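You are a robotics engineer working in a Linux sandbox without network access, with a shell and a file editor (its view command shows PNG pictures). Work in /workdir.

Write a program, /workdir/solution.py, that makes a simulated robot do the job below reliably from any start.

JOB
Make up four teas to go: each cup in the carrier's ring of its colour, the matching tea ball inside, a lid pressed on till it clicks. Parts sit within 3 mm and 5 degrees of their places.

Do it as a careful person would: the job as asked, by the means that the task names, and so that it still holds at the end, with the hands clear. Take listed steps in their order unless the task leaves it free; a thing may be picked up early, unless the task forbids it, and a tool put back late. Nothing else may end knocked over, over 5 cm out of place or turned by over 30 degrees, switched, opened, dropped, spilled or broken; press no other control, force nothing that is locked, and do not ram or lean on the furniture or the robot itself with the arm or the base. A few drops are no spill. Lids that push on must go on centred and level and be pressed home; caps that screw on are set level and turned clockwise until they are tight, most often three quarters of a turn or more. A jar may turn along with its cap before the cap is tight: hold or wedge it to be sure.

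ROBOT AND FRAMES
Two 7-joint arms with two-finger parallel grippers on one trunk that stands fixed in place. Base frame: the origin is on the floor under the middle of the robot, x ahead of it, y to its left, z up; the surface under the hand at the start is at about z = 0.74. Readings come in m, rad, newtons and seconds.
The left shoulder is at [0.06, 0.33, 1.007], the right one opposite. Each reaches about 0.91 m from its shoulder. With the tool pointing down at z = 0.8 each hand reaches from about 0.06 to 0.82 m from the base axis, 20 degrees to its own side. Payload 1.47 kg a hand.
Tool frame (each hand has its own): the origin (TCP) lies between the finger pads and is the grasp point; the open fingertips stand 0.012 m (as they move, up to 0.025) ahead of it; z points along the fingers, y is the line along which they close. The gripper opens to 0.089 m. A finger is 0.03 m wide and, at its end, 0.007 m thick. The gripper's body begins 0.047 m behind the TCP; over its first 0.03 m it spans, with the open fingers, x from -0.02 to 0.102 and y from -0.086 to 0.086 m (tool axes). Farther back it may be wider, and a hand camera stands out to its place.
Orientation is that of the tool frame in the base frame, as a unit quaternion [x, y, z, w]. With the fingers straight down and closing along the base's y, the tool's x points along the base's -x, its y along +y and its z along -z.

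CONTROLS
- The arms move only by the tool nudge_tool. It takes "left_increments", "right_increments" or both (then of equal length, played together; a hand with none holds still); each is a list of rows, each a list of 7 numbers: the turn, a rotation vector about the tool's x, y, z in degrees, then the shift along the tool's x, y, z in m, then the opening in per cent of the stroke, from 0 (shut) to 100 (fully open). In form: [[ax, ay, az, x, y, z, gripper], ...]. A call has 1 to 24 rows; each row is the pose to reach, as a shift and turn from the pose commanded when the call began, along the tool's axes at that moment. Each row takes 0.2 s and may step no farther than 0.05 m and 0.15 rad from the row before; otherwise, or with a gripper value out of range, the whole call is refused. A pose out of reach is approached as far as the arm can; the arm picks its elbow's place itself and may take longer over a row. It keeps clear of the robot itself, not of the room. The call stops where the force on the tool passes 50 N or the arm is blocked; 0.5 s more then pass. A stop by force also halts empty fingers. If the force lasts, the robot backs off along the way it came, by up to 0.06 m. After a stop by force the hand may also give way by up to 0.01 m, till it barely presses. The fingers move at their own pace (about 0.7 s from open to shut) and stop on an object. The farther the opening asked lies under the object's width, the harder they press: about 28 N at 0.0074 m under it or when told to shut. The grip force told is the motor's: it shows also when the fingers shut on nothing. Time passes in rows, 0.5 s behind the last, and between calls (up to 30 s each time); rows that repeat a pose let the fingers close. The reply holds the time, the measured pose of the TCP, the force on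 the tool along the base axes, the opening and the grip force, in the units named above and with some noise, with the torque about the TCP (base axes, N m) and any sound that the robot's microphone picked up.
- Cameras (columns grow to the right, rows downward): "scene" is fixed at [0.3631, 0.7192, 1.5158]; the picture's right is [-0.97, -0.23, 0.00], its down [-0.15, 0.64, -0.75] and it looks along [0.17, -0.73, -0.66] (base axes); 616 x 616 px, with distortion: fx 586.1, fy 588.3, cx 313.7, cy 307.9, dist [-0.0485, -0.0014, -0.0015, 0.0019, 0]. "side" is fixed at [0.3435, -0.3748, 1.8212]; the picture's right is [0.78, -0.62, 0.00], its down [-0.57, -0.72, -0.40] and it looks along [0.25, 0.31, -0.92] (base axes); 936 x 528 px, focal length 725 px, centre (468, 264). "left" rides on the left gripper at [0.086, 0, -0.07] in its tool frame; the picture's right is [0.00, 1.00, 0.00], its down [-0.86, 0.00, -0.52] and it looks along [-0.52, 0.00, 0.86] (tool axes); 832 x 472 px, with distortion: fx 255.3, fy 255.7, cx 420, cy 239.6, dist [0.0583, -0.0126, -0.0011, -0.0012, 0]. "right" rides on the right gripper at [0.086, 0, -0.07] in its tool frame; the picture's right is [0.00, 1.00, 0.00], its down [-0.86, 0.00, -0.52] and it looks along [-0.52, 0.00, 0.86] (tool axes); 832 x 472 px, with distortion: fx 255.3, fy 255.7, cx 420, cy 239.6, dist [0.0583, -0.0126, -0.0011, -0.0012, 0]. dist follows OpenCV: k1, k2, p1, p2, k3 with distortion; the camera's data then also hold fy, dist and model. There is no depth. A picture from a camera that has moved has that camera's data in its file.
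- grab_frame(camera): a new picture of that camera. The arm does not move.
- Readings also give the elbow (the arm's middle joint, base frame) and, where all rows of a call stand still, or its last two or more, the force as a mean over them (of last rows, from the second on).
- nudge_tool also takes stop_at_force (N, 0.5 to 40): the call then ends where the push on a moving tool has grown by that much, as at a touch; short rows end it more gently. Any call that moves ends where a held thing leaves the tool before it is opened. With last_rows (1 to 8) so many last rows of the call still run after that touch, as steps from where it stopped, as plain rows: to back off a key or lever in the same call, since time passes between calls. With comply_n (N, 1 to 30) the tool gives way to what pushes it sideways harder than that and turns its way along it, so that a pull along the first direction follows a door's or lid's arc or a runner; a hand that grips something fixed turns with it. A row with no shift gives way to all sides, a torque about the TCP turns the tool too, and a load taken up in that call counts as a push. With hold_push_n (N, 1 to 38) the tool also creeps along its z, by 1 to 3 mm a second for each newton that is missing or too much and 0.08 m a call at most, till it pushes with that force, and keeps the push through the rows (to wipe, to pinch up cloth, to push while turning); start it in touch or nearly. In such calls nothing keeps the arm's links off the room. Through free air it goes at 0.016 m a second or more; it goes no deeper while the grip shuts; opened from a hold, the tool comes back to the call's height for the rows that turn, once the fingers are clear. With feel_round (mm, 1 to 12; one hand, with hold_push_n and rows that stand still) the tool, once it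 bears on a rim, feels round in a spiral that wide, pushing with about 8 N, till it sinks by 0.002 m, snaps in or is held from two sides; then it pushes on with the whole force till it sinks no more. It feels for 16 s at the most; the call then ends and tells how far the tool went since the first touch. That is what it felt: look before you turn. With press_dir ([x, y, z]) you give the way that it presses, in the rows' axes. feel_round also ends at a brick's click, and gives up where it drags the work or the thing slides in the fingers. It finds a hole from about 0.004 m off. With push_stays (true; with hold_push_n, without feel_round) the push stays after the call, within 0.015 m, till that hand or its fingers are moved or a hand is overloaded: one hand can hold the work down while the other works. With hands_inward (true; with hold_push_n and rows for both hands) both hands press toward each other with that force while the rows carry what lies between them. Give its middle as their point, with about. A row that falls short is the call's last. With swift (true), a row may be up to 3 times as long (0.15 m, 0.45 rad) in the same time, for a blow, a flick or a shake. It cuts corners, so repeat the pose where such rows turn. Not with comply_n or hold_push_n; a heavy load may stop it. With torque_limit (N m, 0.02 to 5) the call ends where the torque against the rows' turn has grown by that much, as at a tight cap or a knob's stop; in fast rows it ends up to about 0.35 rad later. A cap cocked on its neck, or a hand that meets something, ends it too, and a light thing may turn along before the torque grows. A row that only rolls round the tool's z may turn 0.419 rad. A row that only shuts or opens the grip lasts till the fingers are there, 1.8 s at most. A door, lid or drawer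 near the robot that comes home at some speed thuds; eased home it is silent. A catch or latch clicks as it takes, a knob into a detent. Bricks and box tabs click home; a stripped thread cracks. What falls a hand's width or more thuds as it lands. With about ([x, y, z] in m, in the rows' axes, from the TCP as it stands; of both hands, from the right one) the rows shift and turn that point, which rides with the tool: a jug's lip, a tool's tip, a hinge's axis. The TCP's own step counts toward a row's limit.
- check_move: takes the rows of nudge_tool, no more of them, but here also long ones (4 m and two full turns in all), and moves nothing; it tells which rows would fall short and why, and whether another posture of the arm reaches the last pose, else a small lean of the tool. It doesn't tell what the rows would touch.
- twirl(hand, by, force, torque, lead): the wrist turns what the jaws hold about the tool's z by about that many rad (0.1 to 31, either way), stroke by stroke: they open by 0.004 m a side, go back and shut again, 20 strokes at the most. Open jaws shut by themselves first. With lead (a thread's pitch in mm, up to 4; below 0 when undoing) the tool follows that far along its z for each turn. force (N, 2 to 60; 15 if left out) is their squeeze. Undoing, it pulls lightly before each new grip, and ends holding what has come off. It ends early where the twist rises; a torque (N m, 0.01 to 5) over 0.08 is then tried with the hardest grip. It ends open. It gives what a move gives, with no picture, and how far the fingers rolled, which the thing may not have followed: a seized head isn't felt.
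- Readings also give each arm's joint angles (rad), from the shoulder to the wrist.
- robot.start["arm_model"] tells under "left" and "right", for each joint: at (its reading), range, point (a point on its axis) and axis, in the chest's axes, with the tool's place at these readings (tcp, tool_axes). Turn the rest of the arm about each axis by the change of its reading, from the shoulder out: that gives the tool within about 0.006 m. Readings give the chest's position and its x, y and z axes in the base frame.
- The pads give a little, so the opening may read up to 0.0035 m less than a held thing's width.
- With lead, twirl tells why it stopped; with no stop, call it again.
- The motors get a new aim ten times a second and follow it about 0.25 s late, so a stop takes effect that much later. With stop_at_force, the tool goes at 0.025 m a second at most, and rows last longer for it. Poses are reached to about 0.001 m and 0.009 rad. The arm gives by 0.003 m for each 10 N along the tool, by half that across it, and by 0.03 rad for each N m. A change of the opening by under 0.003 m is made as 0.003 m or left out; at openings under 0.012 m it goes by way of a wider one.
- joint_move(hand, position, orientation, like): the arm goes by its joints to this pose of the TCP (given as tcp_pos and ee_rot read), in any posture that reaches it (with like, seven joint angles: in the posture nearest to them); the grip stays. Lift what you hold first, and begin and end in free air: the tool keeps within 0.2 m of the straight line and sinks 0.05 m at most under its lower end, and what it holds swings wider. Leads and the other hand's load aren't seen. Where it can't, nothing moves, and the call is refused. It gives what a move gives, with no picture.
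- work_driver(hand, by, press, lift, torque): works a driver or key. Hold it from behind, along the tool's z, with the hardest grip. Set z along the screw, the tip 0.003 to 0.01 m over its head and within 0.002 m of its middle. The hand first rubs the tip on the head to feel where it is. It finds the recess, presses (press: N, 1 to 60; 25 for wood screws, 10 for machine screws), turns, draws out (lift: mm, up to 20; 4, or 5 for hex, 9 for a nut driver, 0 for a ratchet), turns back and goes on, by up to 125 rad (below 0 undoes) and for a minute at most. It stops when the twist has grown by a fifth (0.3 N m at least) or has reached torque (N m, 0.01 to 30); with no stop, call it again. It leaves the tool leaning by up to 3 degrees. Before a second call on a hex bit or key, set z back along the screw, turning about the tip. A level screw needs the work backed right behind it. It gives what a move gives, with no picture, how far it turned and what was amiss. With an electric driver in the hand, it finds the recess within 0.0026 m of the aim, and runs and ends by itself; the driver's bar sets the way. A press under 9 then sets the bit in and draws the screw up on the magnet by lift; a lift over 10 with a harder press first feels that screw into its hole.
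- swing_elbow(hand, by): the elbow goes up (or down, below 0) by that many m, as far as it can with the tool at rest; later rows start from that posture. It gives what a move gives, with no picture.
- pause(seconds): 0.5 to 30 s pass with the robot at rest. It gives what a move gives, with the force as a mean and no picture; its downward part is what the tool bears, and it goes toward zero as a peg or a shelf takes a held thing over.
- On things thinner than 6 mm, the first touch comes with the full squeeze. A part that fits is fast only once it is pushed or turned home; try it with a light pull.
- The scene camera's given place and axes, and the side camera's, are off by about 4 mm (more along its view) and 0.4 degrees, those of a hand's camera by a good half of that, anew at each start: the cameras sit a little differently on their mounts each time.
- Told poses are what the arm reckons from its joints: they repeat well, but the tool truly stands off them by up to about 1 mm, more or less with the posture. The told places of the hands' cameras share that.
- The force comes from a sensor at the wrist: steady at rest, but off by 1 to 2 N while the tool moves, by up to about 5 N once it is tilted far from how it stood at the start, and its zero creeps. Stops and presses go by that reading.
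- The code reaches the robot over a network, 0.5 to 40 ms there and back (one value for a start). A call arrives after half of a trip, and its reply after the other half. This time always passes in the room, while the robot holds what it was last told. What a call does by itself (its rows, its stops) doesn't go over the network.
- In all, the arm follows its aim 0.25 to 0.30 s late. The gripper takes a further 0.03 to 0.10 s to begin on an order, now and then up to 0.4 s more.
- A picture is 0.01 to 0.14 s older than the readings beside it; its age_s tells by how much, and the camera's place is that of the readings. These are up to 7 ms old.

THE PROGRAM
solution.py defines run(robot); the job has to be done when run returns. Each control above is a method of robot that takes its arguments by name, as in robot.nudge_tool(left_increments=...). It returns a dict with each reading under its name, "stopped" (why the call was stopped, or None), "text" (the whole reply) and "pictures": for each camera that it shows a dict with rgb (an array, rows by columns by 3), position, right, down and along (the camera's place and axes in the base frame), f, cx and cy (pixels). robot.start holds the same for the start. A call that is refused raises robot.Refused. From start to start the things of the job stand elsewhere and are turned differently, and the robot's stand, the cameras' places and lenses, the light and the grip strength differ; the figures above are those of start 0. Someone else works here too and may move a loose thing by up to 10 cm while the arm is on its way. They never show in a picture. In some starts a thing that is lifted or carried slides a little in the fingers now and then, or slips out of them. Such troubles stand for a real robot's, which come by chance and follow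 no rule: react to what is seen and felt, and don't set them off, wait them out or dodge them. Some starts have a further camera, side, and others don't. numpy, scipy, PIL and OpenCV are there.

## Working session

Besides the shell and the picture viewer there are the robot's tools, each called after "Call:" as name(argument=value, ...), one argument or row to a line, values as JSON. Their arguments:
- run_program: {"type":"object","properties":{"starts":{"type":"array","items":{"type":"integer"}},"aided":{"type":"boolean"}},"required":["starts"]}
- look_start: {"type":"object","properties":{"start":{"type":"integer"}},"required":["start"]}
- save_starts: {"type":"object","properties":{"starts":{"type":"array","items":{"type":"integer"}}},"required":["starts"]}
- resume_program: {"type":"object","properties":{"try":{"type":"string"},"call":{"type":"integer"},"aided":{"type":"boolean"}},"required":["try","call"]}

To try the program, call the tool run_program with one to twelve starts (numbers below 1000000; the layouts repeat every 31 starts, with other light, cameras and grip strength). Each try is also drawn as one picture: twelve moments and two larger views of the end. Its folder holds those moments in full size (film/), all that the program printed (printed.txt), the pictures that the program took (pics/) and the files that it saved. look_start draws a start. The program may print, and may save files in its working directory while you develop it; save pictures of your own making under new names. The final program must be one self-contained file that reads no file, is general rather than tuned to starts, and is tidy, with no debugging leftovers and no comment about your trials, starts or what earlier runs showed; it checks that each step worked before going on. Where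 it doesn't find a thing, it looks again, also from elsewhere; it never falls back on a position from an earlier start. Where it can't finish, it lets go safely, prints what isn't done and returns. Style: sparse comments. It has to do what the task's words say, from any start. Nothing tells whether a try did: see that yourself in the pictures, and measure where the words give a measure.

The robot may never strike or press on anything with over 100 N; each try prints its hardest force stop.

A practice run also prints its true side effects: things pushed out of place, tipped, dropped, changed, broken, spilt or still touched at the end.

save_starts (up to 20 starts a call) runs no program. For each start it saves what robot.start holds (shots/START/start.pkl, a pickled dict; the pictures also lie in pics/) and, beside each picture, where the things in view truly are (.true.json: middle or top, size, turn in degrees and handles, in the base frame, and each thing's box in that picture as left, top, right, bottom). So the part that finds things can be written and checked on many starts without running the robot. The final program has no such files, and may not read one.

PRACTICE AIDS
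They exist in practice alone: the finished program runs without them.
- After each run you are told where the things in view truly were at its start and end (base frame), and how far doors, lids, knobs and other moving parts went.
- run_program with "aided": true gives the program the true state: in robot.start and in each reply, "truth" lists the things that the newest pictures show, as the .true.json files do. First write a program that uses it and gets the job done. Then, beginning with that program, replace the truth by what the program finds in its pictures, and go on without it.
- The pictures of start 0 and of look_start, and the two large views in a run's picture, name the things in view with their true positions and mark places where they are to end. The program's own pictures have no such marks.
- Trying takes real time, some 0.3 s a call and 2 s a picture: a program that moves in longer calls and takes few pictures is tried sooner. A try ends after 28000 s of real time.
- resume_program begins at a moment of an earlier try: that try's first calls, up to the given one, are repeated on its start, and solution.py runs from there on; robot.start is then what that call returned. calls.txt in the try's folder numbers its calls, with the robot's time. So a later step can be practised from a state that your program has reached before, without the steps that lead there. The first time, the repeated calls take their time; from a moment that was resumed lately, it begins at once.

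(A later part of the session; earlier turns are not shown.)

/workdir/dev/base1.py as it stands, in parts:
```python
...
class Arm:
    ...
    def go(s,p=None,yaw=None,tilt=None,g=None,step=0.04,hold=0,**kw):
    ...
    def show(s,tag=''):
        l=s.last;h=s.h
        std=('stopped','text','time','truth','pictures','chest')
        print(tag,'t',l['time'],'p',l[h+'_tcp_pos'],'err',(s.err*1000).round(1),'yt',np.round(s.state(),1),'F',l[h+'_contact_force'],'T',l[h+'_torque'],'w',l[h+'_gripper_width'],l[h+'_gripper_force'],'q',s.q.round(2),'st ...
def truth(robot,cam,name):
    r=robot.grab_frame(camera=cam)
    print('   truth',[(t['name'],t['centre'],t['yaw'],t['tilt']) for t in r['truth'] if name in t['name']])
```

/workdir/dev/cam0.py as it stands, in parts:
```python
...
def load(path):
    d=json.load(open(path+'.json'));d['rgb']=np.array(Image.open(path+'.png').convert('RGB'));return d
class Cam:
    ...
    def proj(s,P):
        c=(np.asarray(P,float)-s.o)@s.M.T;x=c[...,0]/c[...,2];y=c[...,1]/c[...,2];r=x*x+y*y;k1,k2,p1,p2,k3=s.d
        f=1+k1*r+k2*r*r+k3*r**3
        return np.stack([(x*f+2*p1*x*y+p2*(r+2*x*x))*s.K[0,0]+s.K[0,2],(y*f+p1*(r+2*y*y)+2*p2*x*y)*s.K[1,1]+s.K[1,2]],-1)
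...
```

Call:
run_program(
  starts=[0],
  aided=true,
)

```text
start 0: the program ran to its end; ended at 37 s after 28 calls; force stops 0; side effects: none; picture: runs/003_start0/film.png
truly, at the start (base frame, m): red cup middle [0.669, -0.268, 0.776], turned -21.0 degrees; red tea ball middle [0.44, 0.236, 0.754], turned -98.0 degrees; yellow cup middle [0.478, -0.023, 0.776], turned -119.0 degrees; yellow tea ball middle [0.81, -0.438, 0.754], turned 157.0 degrees; green cup middle [0.833, -0.098, 0.776], turned -167.0 degrees; green tea ball middle [0.355, 0.208, 0.754], turned 143.0 degrees; blue cup middle [0.449, 0.141, 0.776], turned -112.0 degrees; blue tea ball middle [0.415, -0.173, 0.754], turned -81.0 degrees; cup lid middle [0.754, 0.338, 0.751], turned 12.0 degrees; cup lid middle [0.54, -0.338, 0.751], turned -71.0 degrees; cup lid middle [0.562, 0.111, 0.751], turned -91.0 degrees; cup lid middle [0.662, -0.392, 0.751], turned -99.0 degrees; cup carrier middle [0.655, -0.05, 0.758], turned -90.0 degrees
truly, at the end (base frame, m): red cup middle [0.669, -0.268, 0.776], turned -21.0 degrees; red tea ball middle [0.44, 0.236, 0.754], turned -98.0 degrees; yellow cup middle [0.478, -0.023, 0.776], turned -119.0 degrees; yellow tea ball middle [0.81, -0.438, 0.754], turned 157.0 degrees; green cup middle [0.833, -0.098, 0.776], turned -167.0 degrees; green tea ball middle [0.355, 0.208, 0.754], turned 143.0 degrees; blue cup middle [0.449, 0.141, 0.776], turned -112.0 degrees; blue tea ball middle [0.415, -0.173, 0.754], turned -81.0 degrees; cup lid middle [0.754, 0.338, 0.751], turned 12.0 degrees; cup lid middle [0.54, -0.338, 0.751], turned -71.0 degrees; cup lid middle [0.562, 0.111, 0.751], turned -91.0 degrees; cup lid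 middle [0.662, -0.392, 0.751], turned -99.0 degrees; cup carrier middle [0.655, -0.05, 0.758], turned -90.0 degrees
  -0.2] F [0.3, -0.2, 0.0] T [0.02, 0.02, 0.01] w 0.0887 0.0 q [ 0.36 -0.04  0.17  2.13  0.01  1.05  0.  ] stop None {}
 t 6.0 p [0.4498, 0.1002, 0.9496] err [-0.4  0.  -0.2] yt [ 1.501e+02 -1.000e-01] F [0.0, 0.1, -0.1] T [0.0, -0.01, 0.01] w 0.0887 0.0 q [ 0.36 -0.04  0.17  2.13  0.01  1.04  0.  ] stop None {}
 t 12.2 p [0.4504, -0.3496, 0.9501] err [0.4 0.4 0.1] yt [1.8e+02 1.0e-01] F [-0.2, 0.1, -0.2] T [0.0, -0.03, 0.01] w 0.0887 0.1 q [-0.56 -0.28  0.48  2.34  0.15  1.05 -0.17] stop None {}
 t 15.4 p [0.4155, -0.1937, 0.9] err [ 0.5 -0.7  0. ] yt [89.7  0.2] F [0.2, 0.0, -0.2] T [0.0, 0.01, 0.01] w 0.0887 0.1 q [-0.7  -0.4   1.03  2.45  0.42  0.96  1.61] stop None {}
 t 16.8 p [0.4154, -0.1719, 0.785] err [0.4 1.1 0. ] yt [90.3 -0.2] F [-0.2, 0.1, 0.3] T [-0.01, -0.03, 0.02] w 0.0887 0.1 q [-0.76  0.24  1.13  2.53 -0.4   0.55  2.28] stop None {}
 t 21.2 p [0.5398, -0.3378, 0.7798] err [-0.2  0.2 -0.2] yt [60.  -0.1] F [0.1, 0.1, 0.1] T [-0.01, 0.01, 0.01] w 0.0887 0.1 q [-0.93  0.56  0.93  2.16 -0.68  0.74  2.56] stop None {}
 t 25.3 p [0.5003, 0.0294, 0.951] err [ 0.3 -0.6  1. ] yt [89.8 -0.4] F [0.2, 0.1, -0.3] T [-0.01, 0.03, 0.0] w 0.0887 0.1 q [ 0.38  0.23  0.25  1.81 -0.07  1.11 -0.93] stop None {}
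 t 27.0 p [0.5001, -0.1204, 0.9806] err [ 0.1 -0.4  0.6] yt [ 90.  -29.8] F [0.4, -0.8, -0.1] T [0.12, 0.04, 0.02] w 0.0887 0.0 q [-1.34  0.5   1.74  2.17 -0.01  0.86  1.94] stop None {}
100 t 28.4 p [0.5, 0.0294, 0.9498] err [-0.3  0.  -1.2] yt [89.8 -0.4] F [0.0, 0.3, 0.0] T [-0.04, -0.01, 0.01] w 0.0887 0.0 q [ 0.38  0.23  0.25  1.81 -0.07  1.11 -0.92] stop None {}
55 t 29.8 p [0.5, 0.0294, 0.9498] err [0. 0. 0.] yt [89.8 -0.4] F [0.1, 0.3, 0.2] T [-0.05, 0.0, 0.02] w 0.0487 0.0 q [ 0.38  0.23  0.25  1.81 -0.07  1.11 -0.92] stop None {}
30 t 31.1 p [0.5003, 0.0296, 0.9501] err [0.3 0.2 0.3] yt [89.9 -0.2] F [0.0, 0.3, 0.2] T [-0.04, 0.0, 0.0] w 0.0267 0.0 q [ 0.37  0.24  0.25  1.8  -0.06  1.12 -0.93] stop None {}
10 t 32.5 p [0.5001, 0.0295, 0.9501] err [-0.2 -0.1  0. ] yt [89.9 -0.4] F [0.3, 0.2, 0.4] T [-0.04, 0.04, 0.0] w 0.0081 0.1 q [ 0.38  0.23  0.25  1.81 -0.07  1.11 -0.92] stop None {}
0 t 33.9 p [0.5001, 0.0295, 0.9501] err [0. 0. 0.] yt [89.9 -0.4] F [0.0, 0.1, 0.3] T [-0.02, 0.0, 0.0] w 0.0 22.8 q [ 0.38  0.23  0.25  1.81 -0.07  1.11 -0.92] stop None {}
 t 37.1 p [0.5004, 0.0298, 0.9499] err [ 0.3  0.3 -0.2] yt [180.3  -0.5] F [0.1, -0.1, 0.1] T [0.01, 0.01, -0.01] w 0.0267 0.0 q [ 0.5   0.23  0.11  1.81 -0.02  1.11  0.61] stop None {}
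```

```bash
cd /workdir; ls runs/003_start0/pics/*.png; python3 -c "
from PIL import Image
import glob
f=sorted(glob.glob('runs/003_start0/pics/*right.png'))[1:]
W=Image.new('RGB',(832*2,472*3))
for i,n in enumerate([f[0],f[1],f[2],f[4],f[5],f[7]]):
    W.paste(Image.open(n),(832*(i%2),472*(i//2)))
W.save('/tmp/m.png')
"
```

```text
runs/003_start0/pics/000_left.png
runs/003_start0/pics/000_right.png
runs/003_start0/pics/000_scene.png
runs/003_start0/pics/000_side.png
runs/003_start0/pics/010_right.png
runs/003_start0/pics/014_right.png
runs/003_start0/pics/021_right.png
runs/003_start0/pics/023_right.png
runs/003_start0/pics/025_right.png
runs/003_start0/pics/027_right.png
runs/003_start0/pics/030_right.png
runs/003_start0/pics/032_right.png
runs/003_start0/pics/033_scene.png
runs/003_start0/pics/034_side.png
```

View /tmp/m.png

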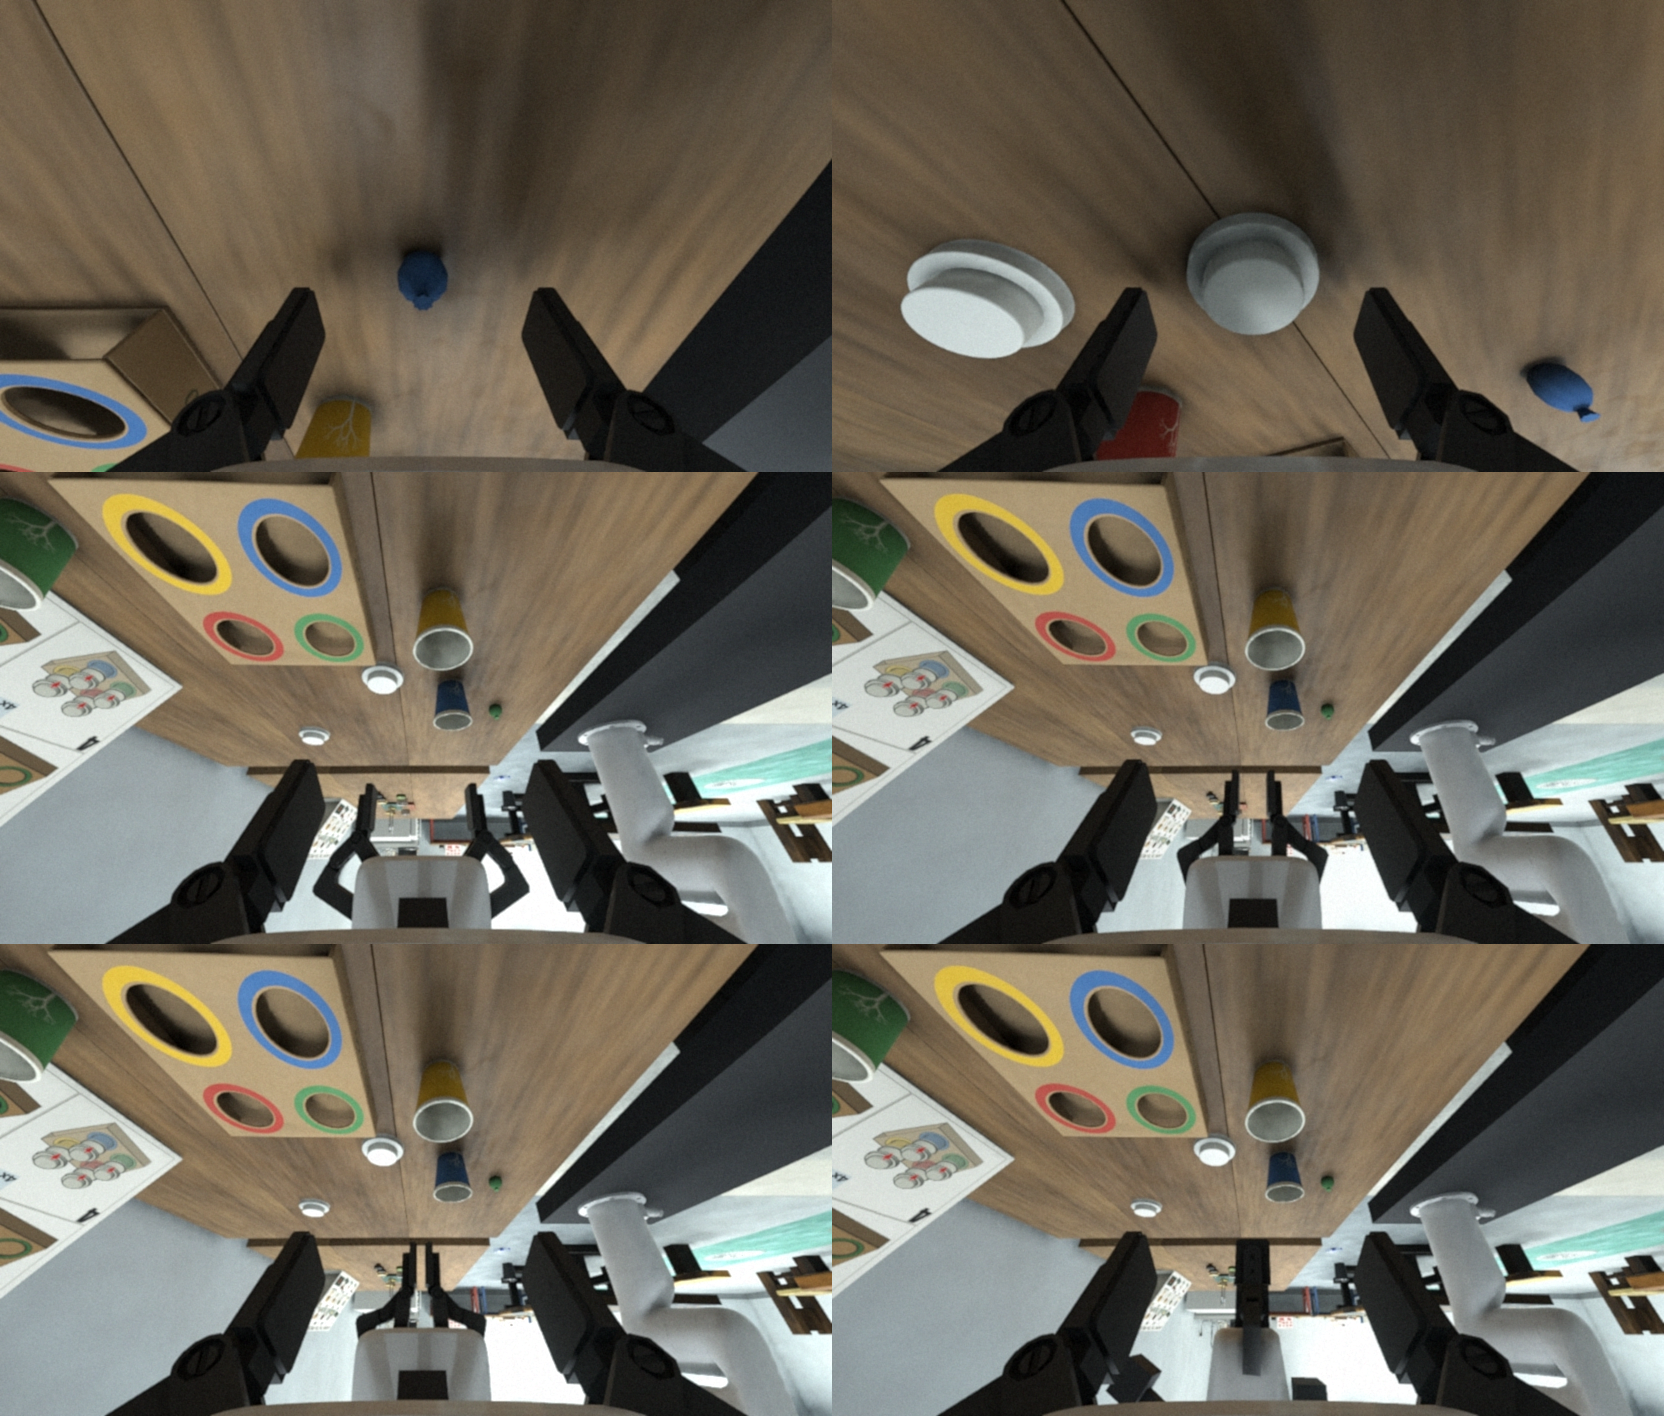

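```bash
cd /workdir; cat > /tmp/a.py <<'E'
import sys;sys.path.insert(0,'/workdir/dev')
from cam0 import *
P='/workdir/runs/003_start0/pics/'
def plane(c,o,u,v,ur,vr,res,gain=1):
    U,V=np.meshgrid(np.arange(*ur,res),np.arange(*vr,res))
    uv=c.proj(np.array(o)+U[...,None]*np.array(u)+V[...,None]*np.array(v)).astype(np.float32)
    t=cv2.remap(c.rgb,uv[...,0],uv[...,1],cv2.INTER_CUBIC)
    t=(255*(t/255.)**gain).astype(np.uint8)
    for a in np.arange(np.ceil(ur[0]*100),ur[1]*100):
        i=int(round((a/100-ur[0])/res));cv2.line(t,(i,0),(i,9999),(255,0,0) if a==0 else (0,160,255),1)
    for a in np.arange(np.ceil(vr[0]*100),vr[1]*100):
        i=int(round((a/100-vr[0])/res));cv2.line(t,(0,i),(9999,i),(255,0,0) if a==0 else (0,160,255),1)
    return t
ims=[plane(Cam(load(P+n+'_right')),[0.5,0.0295-0.013,0.95],[1,0,0],[0,0,-1],(-0.09,0.09),(-0.09,0.04),0.0002,0.6)[:650,:900] for n in ('021','025','027')]
ims.append(plane(Cam(load(P+'032_right')),[0.5,0.0295-0.01,0.95],[1,0,0],[0,0,-1],(-0.06,0.12),(-0.09,0.04),0.0002,0.6)[:650,:900])
Image.fromarray(np.vstack([np.hstack(ims[:2]),np.hstack(ims[2:])])).save('/tmp/m.png')
E
python3 /tmp/a.py
```

```text
(no output)
```

View /tmp/m.png

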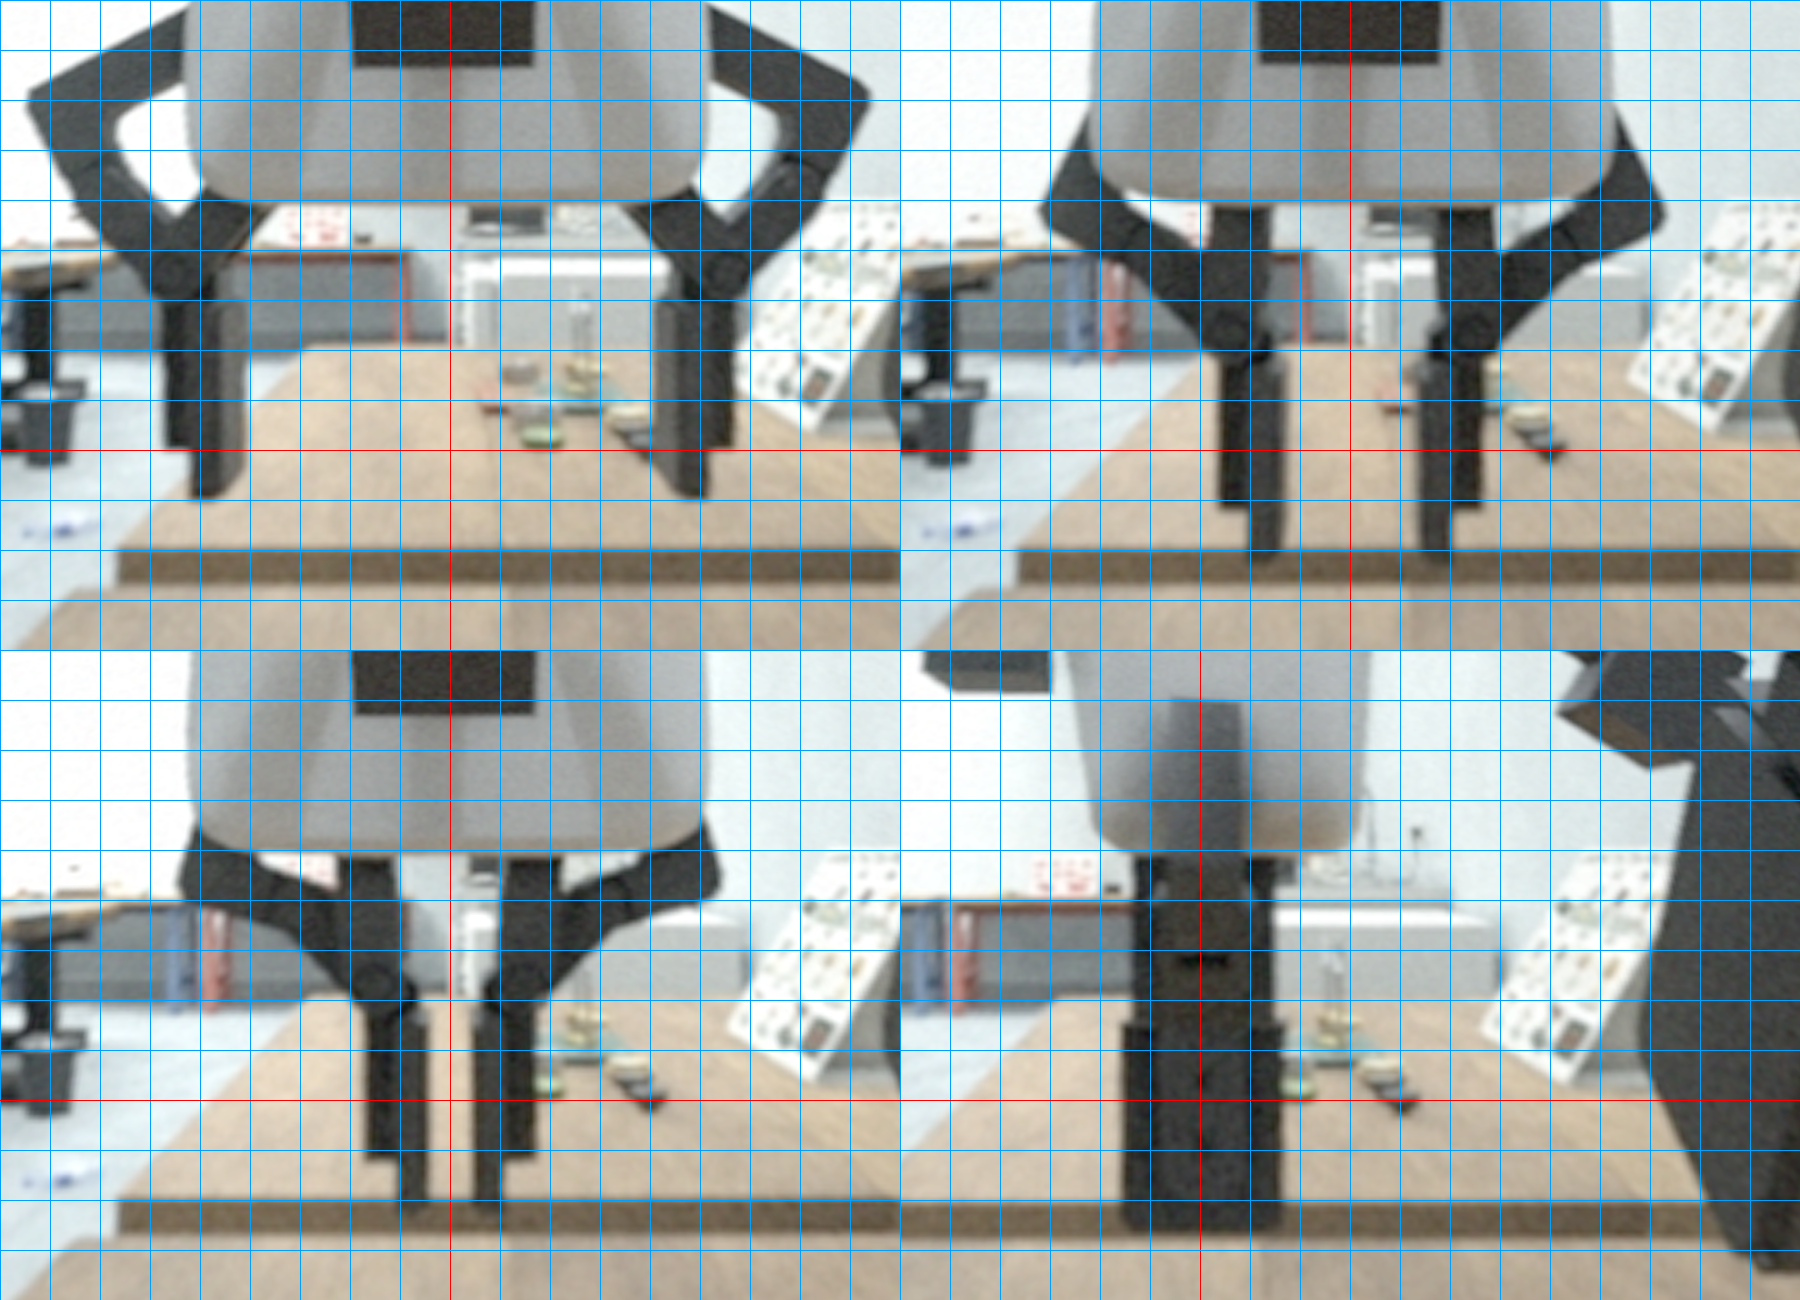

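```bash
cd /workdir; cat dev/base1.py > solution.py; cat >> solution.py <<'E'
def tip(w): return 0.012+np.sqrt(0.055**2-(0.035465-(0.0887-w)/2)**2)-0.042
def pc(w): return w/0.0887*100
def run(robot):
    L=Arm(robot,'left');R=Arm(robot,'right')
    L.go([0.40,0.25,1.0],yaw=100)
    R.go([0.415,-0.16,0.92],yaw=90,tilt=0)
    R.go([0.415,-0.15,0.86],yaw=90,tilt=-55);R.go([0.415,-0.14,0.815]);R.show();robot.grab_frame(camera='right')
    R.go([0.44,-0.16,0.95],yaw=150,tilt=0)
    c=[0.478,-0.023]
    R.go([*c,0.90],yaw=135);R.go([*c,0.812]);R.show()
    for w in (0.066,0.062,0.059,0.056,0.053):
        R.go(g=pc(w),hold=2);R.show(w)
    truth(robot,'right','yellow cup')
    R.go([*c,0.88]);R.show();truth(robot,'right','yellow cup')
    h=[0.7025,-0.0975]
    R.go([*h,0.88],yaw=225);R.show();R.go([*h,0.86]);truth(robot,'right','yellow cup')
    R.go([*h,0.83]);R.go([*h,0.80],stop_at_force=3,step=0.005);R.show();truth(robot,'right','yellow cup')
    R.go(g=pc(0.075),hold=2);R.go([*h,0.88]);truth(robot,'right','yellow cup')
    b=[0.415,-0.173]
    R.go([*b,0.88],yaw=200,g=pc(0.04));R.go([*b,0.81]);R.go([*b,0.7635+tip(0.009)],g=pc(0.025),hold=1);R.show();truth(robot,'right','blue tea')
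    R.go(g=0,hold=2);R.show();truth(robot,'right','blue tea')
    R.go([*b,0.88]);R.show();truth(robot,'right','blue tea')
    R.go([*h,0.88],yaw=200);R.go([*h,0.865]);R.show();truth(robot,'right','blue tea')
    R.go([*h,0.81]);R.go([*h,0.78],stop_at_force=2,step=0.005);R.show();truth(robot,'right','blue tea')
    R.go(g=pc(0.014),hold=2);R.show();R.go([*h,0.88]);truth(robot,'right','blue tea')
    R.go([h[0]-0.07,h[1]-0.02,0.88]);truth(robot,'right','l')
    l=[0.54,-0.338]
    R.go([*l,0.88],yaw=180,g=pc(0.07));R.go([*l,0.80]);R.go([*l,0.751+tip(0.047)],hold=1);R.show()
    R.go(g=0,hold=2);R.show();truth(robot,'right','lid')
    R.go([*l,0.87]);R.go([*h,0.87],yaw=225);R.go([*h,0.855]);R.show();truth(robot,'right','lid')
    R.go([*h,0.82],stop_at_force=3,step=0.003);R.show();truth(robot,'right','lid')
    for f in (8,14,20,26,32):
        R.go(hold=4,hold_push_n=f);R.show(f);truth(robot,'right','lid')
    R.go(g=pc(0.07),hold=2);R.go([*h,0.9]);R.show();truth(robot,'right','l')
E
```

```text
(no output)
```

Call:
run_program(
  starts=[0],
  aided=true,
)

```text
start 0: the program ran to its end; ended at 72 s after 68 calls; force stops 0; side effects: none; picture: runs/004_start0/film.png
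truly, at the start (base frame, m): red cup middle [0.669, -0.268, 0.776], turned -21.0 degrees; red tea ball middle [0.44, 0.236, 0.754], turned -98.0 degrees; yellow cup middle [0.478, -0.023, 0.776], turned -119.0 degrees; yellow tea ball middle [0.81, -0.438, 0.754], turned 157.0 degrees; green cup middle [0.833, -0.098, 0.776], turned -167.0 degrees; green tea ball middle [0.355, 0.208, 0.754], turned 143.0 degrees; blue cup middle [0.449, 0.141, 0.776], turned -112.0 degrees; blue tea ball middle [0.415, -0.173, 0.754], turned -81.0 degrees; cup lid middle [0.754, 0.338, 0.751], turned 12.0 degrees; cup lid middle [0.54, -0.338, 0.751], turned -71.0 degrees; cup lid middle [0.562, 0.111, 0.751], turned -91.0 degrees; cup lid middle [0.662, -0.392, 0.751], turned -99.0 degrees; cup carrier middle [0.655, -0.05, 0.758], turned -90.0 degrees
truly, at the end (base frame, m): red cup middle [0.669, -0.268, 0.776], turned -21.0 degrees; red tea ball middle [0.44, 0.236, 0.754], turned -98.0 degrees; yellow cup middle [0.701, -0.097, 0.78], turned -29.0 degrees; yellow tea ball middle [0.81, -0.438, 0.754], turned 157.0 degrees; green cup middle [0.833, -0.098, 0.776], turned -167.0 degrees; green tea ball middle [0.355, 0.208, 0.754], turned 143.0 degrees; blue cup middle [0.449, 0.141, 0.776], turned -112.0 degrees; blue tea ball middle [0.703, -0.097, 0.763], turned -81.0 degrees; cup lid middle [0.754, 0.338, 0.751], turned 12.0 degrees; cup lid middle [0.701, -0.097, 0.821], turned -26.0 degrees; cup lid middle [0.562, 0.111, 0.751], turned -91.0 degrees; cup lid middle [0.662, -0.392, 0.751], turned -99.0 degrees; cup carrier middle [0.655, -0.049, 0.758], turned -90.0 degrees; leaflet middle [0.989, -0.071, 0.873], turned -92.0 degrees
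], -26.0, 0), ('cup lid', [0.562, 0.111, 0.751], -91.0, 0), ('cup lid', [0.662, -0.392, 0.751], -99.0, 0)]
14 t 64.0 p [0.7024, -0.0966, 0.8447] err [ 0.2  0.4 -0.1] yt [224.8   0.6] F [-4.0, -2.7, 14.6] T [-0.03, 0.24, 0.02] w 0.0468 28.3 q [-0.06  1.03  0.79  1.05 -0.68  1.28 -0.15] stop None {}
   truth [('cup lid', [0.754, 0.338, 0.751], 12.0, 0), ('cup lid', [0.703, -0.096, 0.822], -26.0, 0), ('cup lid', [0.562, 0.111, 0.751], -91.0, 0), ('cup lid', [0.662, -0.392, 0.751], -99.0, 0)]
20 t 65.5 p [0.7031, -0.0967, 0.8439] err [ 0.7 -0.1 -0.8] yt [224.9   0.9] F [-5.3, -3.4, 19.7] T [0.06, 0.31, 0.07] w 0.0468 28.0 q [-0.06  1.03  0.79  1.06 -0.68  1.28 -0.15] stop None {'heard': 'snap'}
   truth [('cup lid', [0.754, 0.338, 0.751], 12.0, 0), ('cup lid', [0.703, -0.096, 0.821], -26.0, 1), ('cup lid', [0.562, 0.111, 0.751], -91.0, 0), ('cup lid', [0.662, -0.392, 0.751], -99.0, 0)]
26 t 67.1 p [0.7035, -0.0966, 0.844] err [0.4 0.1 0.1] yt [224.9   1. ] F [-7.6, -4.4, 26.0] T [0.07, 0.42, 0.11] w 0.0468 27.8 q [-0.06  1.03  0.79  1.06 -0.68  1.28 -0.15] stop None {}
   truth [('cup lid', [0.754, 0.338, 0.751], 12.0, 0), ('cup lid', [0.704, -0.096, 0.821], -26.0, 1), ('cup lid', [0.562, 0.111, 0.751], -91.0, 0), ('cup lid', [0.662, -0.392, 0.751], -99.0, 0)]
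32 t 68.7 p [0.7047, -0.0956, 0.8439] err [ 1.2  1.  -0.1] yt [224.9   1.3] F [-7.8, -4.2, 31.7] T [-0.03, 0.38, 0.09] w 0.0468 28.2 q [-0.06  1.03  0.79  1.05 -0.68  1.27 -0.15] stop None {}
   truth [('cup lid', [0.754, 0.338, 0.751], 12.0, 0), ('cup lid', [0.705, -0.095, 0.822], -26.0, 2), ('cup lid', [0.562, 0.111, 0.751], -91.0, 0), ('cup lid', [0.662, -0.392, 0.751], -99.0, 0)]
 t 72.3 p [0.6998, -0.0996, 0.884] err [ -2.7  -2.1 -16. ] yt [224.7   0.4] F [0.2, -0.5, -0.6] T [0.05, 0.03, 0.0] w 0.0701 0.1 q [-0.05  0.98  0.78  1.01 -0.63  1.36 -0.18] stop stopped in row 2 (right hand): the held thing left the tool; the commanded pose is now the measured one {}
   truth [('red tea ball', [0.44, 0.236, 0.754], -98.0, 0), ('yellow cup', [0.701, -0.097, 0.78], -29.0, 0), ('yellow tea ball', [0.81, -0.438, 0.754], 157.0, 0), ('green tea ball', [0.355, 0.208, 0.754], 143.0, 0), ('blue cup', [0.449, 0.141, 0.776], -112.0, 0), ('blue tea ball', [0.703, -0.097, 0.763], -81.0, 0), ('cup lid', [0.754, 0.338, 0.751], 12.0, 0), ('cup lid', [0.701, -0.097, 0.821], -26.0, 0), ('cup lid', [0.562, 0.111, 0.751], -91.0, 0), ('cup lid', [0.662, -0.392, 0.751], -99.0, 0), ('leaflet', [0.989, -0.071, 0.873], -92.0, 0)]
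```

```bash
cd /workdir; sed -e 's/ q \[[^]]*\]//' runs/004_start0/printed.txt | cut -c1-260; ls runs/004_start0/pics/*.png | xargs -n1 basename | tr '\n' ' '; python3 -c "
from PIL import Image
import glob
f=sorted(glob.glob('runs/004_start0/pics/*right.png'))[1:]
W=Image.new('RGB',(832*2,472*4))
for i,n in enumerate([f[0],f[2],f[3],f[8],f[9],f[12],f[14],f[-1]]):
    W.paste(Image.open(n),(832*(i%2),472*(i//2)))
W.save('/tmp/m.png')
"
```

```text
 t 9.7 p [0.4148, -0.1397, 0.8141] err [-0.2  0.3 -0.9] yt [ 90.  -54.9] F [-0.4, -1.3, -0.7] T [0.21, -0.03, -0.05] w 0.0887 0.0 stop None {}
 t 15.3 p [0.4784, -0.023, 0.8126] err [0.4 0.  0.6] yt [1.348e+02 1.000e-01] F [0.4, 0.2, 0.2] T [-0.02, 0.04, 0.01] w 0.0887 0.0 stop None {}
0.066 t 16.4 p [0.4779, -0.023, 0.8121] err [-0.5  0.  -0.5] yt [1.348e+02 1.000e-01] F [0.1, 0.1, -0.2] T [-0.01, 0.0, 0.01] w 0.066 0.0 stop None {}
0.062 t 17.6 p [0.4779, -0.023, 0.8121] err [0. 0. 0.] yt [1.348e+02 1.000e-01] F [0.1, 0.1, -0.2] T [-0.01, 0.0, 0.01] w 0.062 0.1 stop None {}
0.059 t 18.8 p [0.4779, -0.023, 0.8124] err [0.  0.  0.3] yt [1.348e+02 1.000e-01] F [0.0, -0.1, 0.8] T [0.0, 0.02, 0.02] w 0.0601 1.5 stop None {}
0.056 t 19.9 p [0.478, -0.0229, 0.813] err [0.1 0.1 0.6] yt [ 1.35e+02 -1.00e-01] F [-0.1, -0.1, 1.6] T [-0.01, -0.04, 0.01] w 0.0577 4.5 stop None {}
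0.053 t 21.1 p [0.4781, -0.0227, 0.8134] err [0.1 0.2 0.4] yt [135.  -0.] F [-0.6, -0.6, 3.2] T [0.0, 0.0, 0.01] w 0.0555 8.1 stop None {}
   truth [('yellow cup', [0.478, -0.023, 0.776], -119.0, 0)]
 t 22.0 p [0.4772, -0.0234, 0.8787] err [-0.8 -0.4 -1.3] yt [135.    0.3] F [0.1, -0.1, -0.4] T [0.0, 0.01, 0.0] w 0.0555 7.4 stop None {}
   truth [('yellow cup', [0.478, -0.024, 0.841], -119.0, 0)]
 t 25.2 p [0.7027, -0.0989, 0.8785] err [ 0.2 -1.4 -1.5] yt [224.7   0.3] F [-0.2, 0.3, 0.1] T [-0.03, -0.01, 0.0] w 0.0555 7.5 stop None {}
   truth [('yellow cup', [0.703, -0.096, 0.823], -29.0, 0)]
 t 28.6 p [0.7024, -0.0975, 0.8172] err [-0.1  0.  17.2] yt [2.247e+02 1.000e-01] F [0.1, 0.3, 0.3] T [-0.08, 0.03, 0.01] w 0.0555 7.2 stop stopped in row 5 (right hand): the force on the tool changed by as much as was asked; the commanded pose now lies on the
   truth [('yellow cup', [0.702, -0.097, 0.78], -29.0, 0)]
   truth [('yellow cup', [0.702, -0.096, 0.78], -29.0, 0)]
 t 35.3 p [0.4156, -0.1734, 0.788] err [ 0.6 -0.4 -0.3] yt [200.    0.2] F [0.2, 0.3, 0.2] T [-0.04, 0.03, 0.01] w 0.0248 0.2 stop None {}
   truth [('blue tea ball', [0.415, -0.173, 0.754], -81.0, 0)]
 t 36.7 p [0.4154, -0.1735, 0.7877] err [-0.2 -0.1 -0.3] yt [200.    0.2] F [-0.1, 0.3, -0.1] T [-0.05, -0.02, 0.01] w 0.0081 28.1 stop None {}
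   truth [('blue tea ball', [0.416, -0.174, 0.755], -81.0, 1)]
 t 37.9 p [0.415, -0.1734, 0.8795] err [ 0.  -0.4 -0.5] yt [200.    0.2] F [0.2, 0.0, -0.4] T [0.0, 0.03, 0.0] w 0.0081 27.5 stop None {}
   truth [('blue tea ball', [0.415, -0.173, 0.846], -81.0, 1)]
 t 40.9 p [0.7021, -0.0969, 0.8658] err [-0.4  0.6  0.8] yt [200.    0.2] F [0.4, 0.2, 0.4] T [-0.03, 0.05, 0.01] w 0.0081 27.7 stop None {}
   truth [('blue tea ball', [0.702, -0.097, 0.833], -81.0, 1)]
 t 43.3 p [0.7025, -0.0974, 0.7964] err [ 0.   0.1 16.4] yt [200.    0.2] F [0.3, -0.1, 0.9] T [0.0, 0.01, 0.0] w 0.0081 28.2 stop stopped in row 5 (right hand): the force on the tool changed by as much as was asked; the commanded pose now lies on the row's li
   truth [('blue tea ball', [0.702, -0.097, 0.763], -81.0, 1)]
 t 44.7 p [0.7025, -0.0974, 0.7964] err [0. 0. 0.] yt [200.    0.2] F [0.3, 0.3, 0.3] T [-0.04, 0.04, 0.01] w 0.0143 0.1 stop None {}
   truth [('blue tea ball', [0.702, -0.097, 0.763], -81.0, 0)]
   truth [('red tea ball', [0.44, 0.236, 0.754], -98.0, 0), ('yellow cup', [0.702, -0.096, 0.78], -29.0, 0), ('yellow tea ball', [0.81, -0.438, 0.754], 157.0, 0), ('green tea ball', [0.355, 0.208, 0.754], 143.0, 0), ('blue cup', [0.449, 0.141, 0.776], -112.0, 
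 t 52.6 p [0.5398, -0.3382, 0.7738] err [-0.2 -0.2 -0.2] yt [180.    0.5] F [0.3, 0.2, 0.1] T [-0.03, 0.03, 0.01] w 0.0704 0.0 stop None {}
 t 54.1 p [0.5396, -0.338, 0.7746] err [-0.2  0.2  0.8] yt [180.    0.5] F [0.4, 0.0, 0.2] T [-0.01, 0.05, 0.01] w 0.0391 24.9 stop None {}
   truth [('cup lid', [0.754, 0.338, 0.751], 12.0, 0), ('cup lid', [0.54, -0.338, 0.751], -71.0, 0), ('cup lid', [0.562, 0.111, 0.751], -91.0, 0), ('cup lid', [0.662, -0.392, 0.751], -99.0, 0)]
 t 59.3 p [0.7021, -0.0977, 0.8542] err [-0.4 -0.2 -0.8] yt [224.8   0.3] F [0.1, 0.1, -0.2] T [0.0, 0.02, 0.0] w 0.0468 28.0 stop None {}
   truth [('cup lid', [0.754, 0.338, 0.751], 12.0, 0), ('cup lid', [0.702, -0.097, 0.832], -26.0, 0), ('cup lid', [0.562, 0.111, 0.751], -91.0, 0), ('cup lid', [0.662, -0.392, 0.751], -99.0, 0)]
 t 60.8 p [0.7021, -0.0972, 0.8476] err [-0.4  0.3 27.6] yt [224.8   0.3] F [0.6, -0.4, 0.2] T [-0.02, 0.03, 0.01] w 0.0468 28.3 stop stopped in row 5 (right hand): the force on the tool changed by as much as was asked; the commanded pose now lies on the row's
   truth [('cup lid', [0.754, 0.338, 0.751], 12.0, 0), ('cup lid', [0.702, -0.097, 0.825], -26.0, 0), ('cup lid', [0.562, 0.111, 0.751], -91.0, 0), ('cup lid', [0.662, -0.392, 0.751], -99.0, 0)]
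8 t 62.4 p [0.7022, -0.097, 0.8448] err [ 0.1  0.2 -2.8] yt [224.9   0.7] F [-0.7, -0.5, 8.0] T [0.0, 0.19, 0.0] w 0.0468 27.7 stop None {}
   truth [('cup lid', [0.754, 0.338, 0.751], 12.0, 0), ('cup lid', [0.702, -0.096, 0.822], -26.0, 0), ('cup lid', [0.562, 0.111, 0.751], -91.0, 0), ('cup lid', [0.662, -0.392, 0.751], -99.0, 0)]
14 t 64.0 p [0.7024, -0.0966, 0.8447] err [ 0.2  0.4 -0.1] yt [224.8   0.6] F [-4.0, -2.7, 14.6] T [-0.03, 0.24, 0.02] w 0.0468 28.3 stop None {}
   truth [('cup lid', [0.754, 0.338, 0.751], 12.0, 0), ('cup lid', [0.703, -0.096, 0.822], -26.0, 0), ('cup lid', [0.562, 0.111, 0.751], -91.0, 0), ('cup lid', [0.662, -0.392, 0.751], -99.0, 0)]
20 t 65.5 p [0.7031, -0.0967, 0.8439] err [ 0.7 -0.1 -0.8] yt [224.9   0.9] F [-5.3, -3.4, 19.7] T [0.06, 0.31, 0.07] w 0.0468 28.0 stop None {'heard': 'snap'}
   truth [('cup lid', [0.754, 0.338, 0.751], 12.0, 0), ('cup lid', [0.703, -0.096, 0.821], -26.0, 1), ('cup lid', [0.562, 0.111, 0.751], -91.0, 0), ('cup lid', [0.662, -0.392, 0.751], -99.0, 0)]
26 t 67.1 p [0.7035, -0.0966, 0.844] err [0.4 0.1 0.1] yt [224.9   1. ] F [-7.6, -4.4, 26.0] T [0.07, 0.42, 0.11] w 0.0468 27.8 stop None {}
   truth [('cup lid', [0.754, 0.338, 0.751], 12.0, 0), ('cup lid', [0.704, -0.096, 0.821], -26.0, 1), ('cup lid', [0.562, 0.111, 0.751], -91.0, 0), ('cup lid', [0.662, -0.392, 0.751], -99.0, 0)]
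32 t 68.7 p [0.7047, -0.0956, 0.8439] err [ 1.2  1.  -0.1] yt [224.9   1.3] F [-7.8, -4.2, 31.7] T [-0.03, 0.38, 0.09] w 0.0468 28.2 stop None {}
   truth [('cup lid', [0.754, 0.338, 0.751], 12.0, 0), ('cup lid', [0.705, -0.095, 0.822], -26.0, 2), ('cup lid', [0.562, 0.111, 0.751], -91.0, 0), ('cup lid', [0.662, -0.392, 0.751], -99.0, 0)]
 t 72.3 p [0.6998, -0.0996, 0.884] err [ -2.7  -2.1 -16. ] yt [224.7   0.4] F [0.2, -0.5, -0.6] T [0.05, 0.03, 0.0] w 0.0701 0.1 stop stopped in row 2 (right hand): the held thing left the tool; the commanded pose is now the measured one {}
   truth [('red tea ball', [0.44, 0.236, 0.754], -98.0, 0), ('yellow cup', [0.701, -0.097, 0.78], -29.0, 0), ('yellow tea ball', [0.81, -0.438, 0.754], 157.0, 0), ('green tea ball', [0.355, 0.208, 0.754], 143.0, 0), ('blue cup', [0.449, 0.141, 0.776], -112.0, 
000_left.png 000_right.png 000_scene.png 000_side.png 006_right.png 017_right.png 019_right.png 023_right.png 026_right.png 030_right.png 034_right.png 037_right.png 039_right.png 042_right.png 046_right.png 049_right.png 052_right.png 058_right.png 063_right.png 065_right.png 067_right.png 070_right.png 072_right.png 074_right.png 076_right.png 080_right.png 
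```

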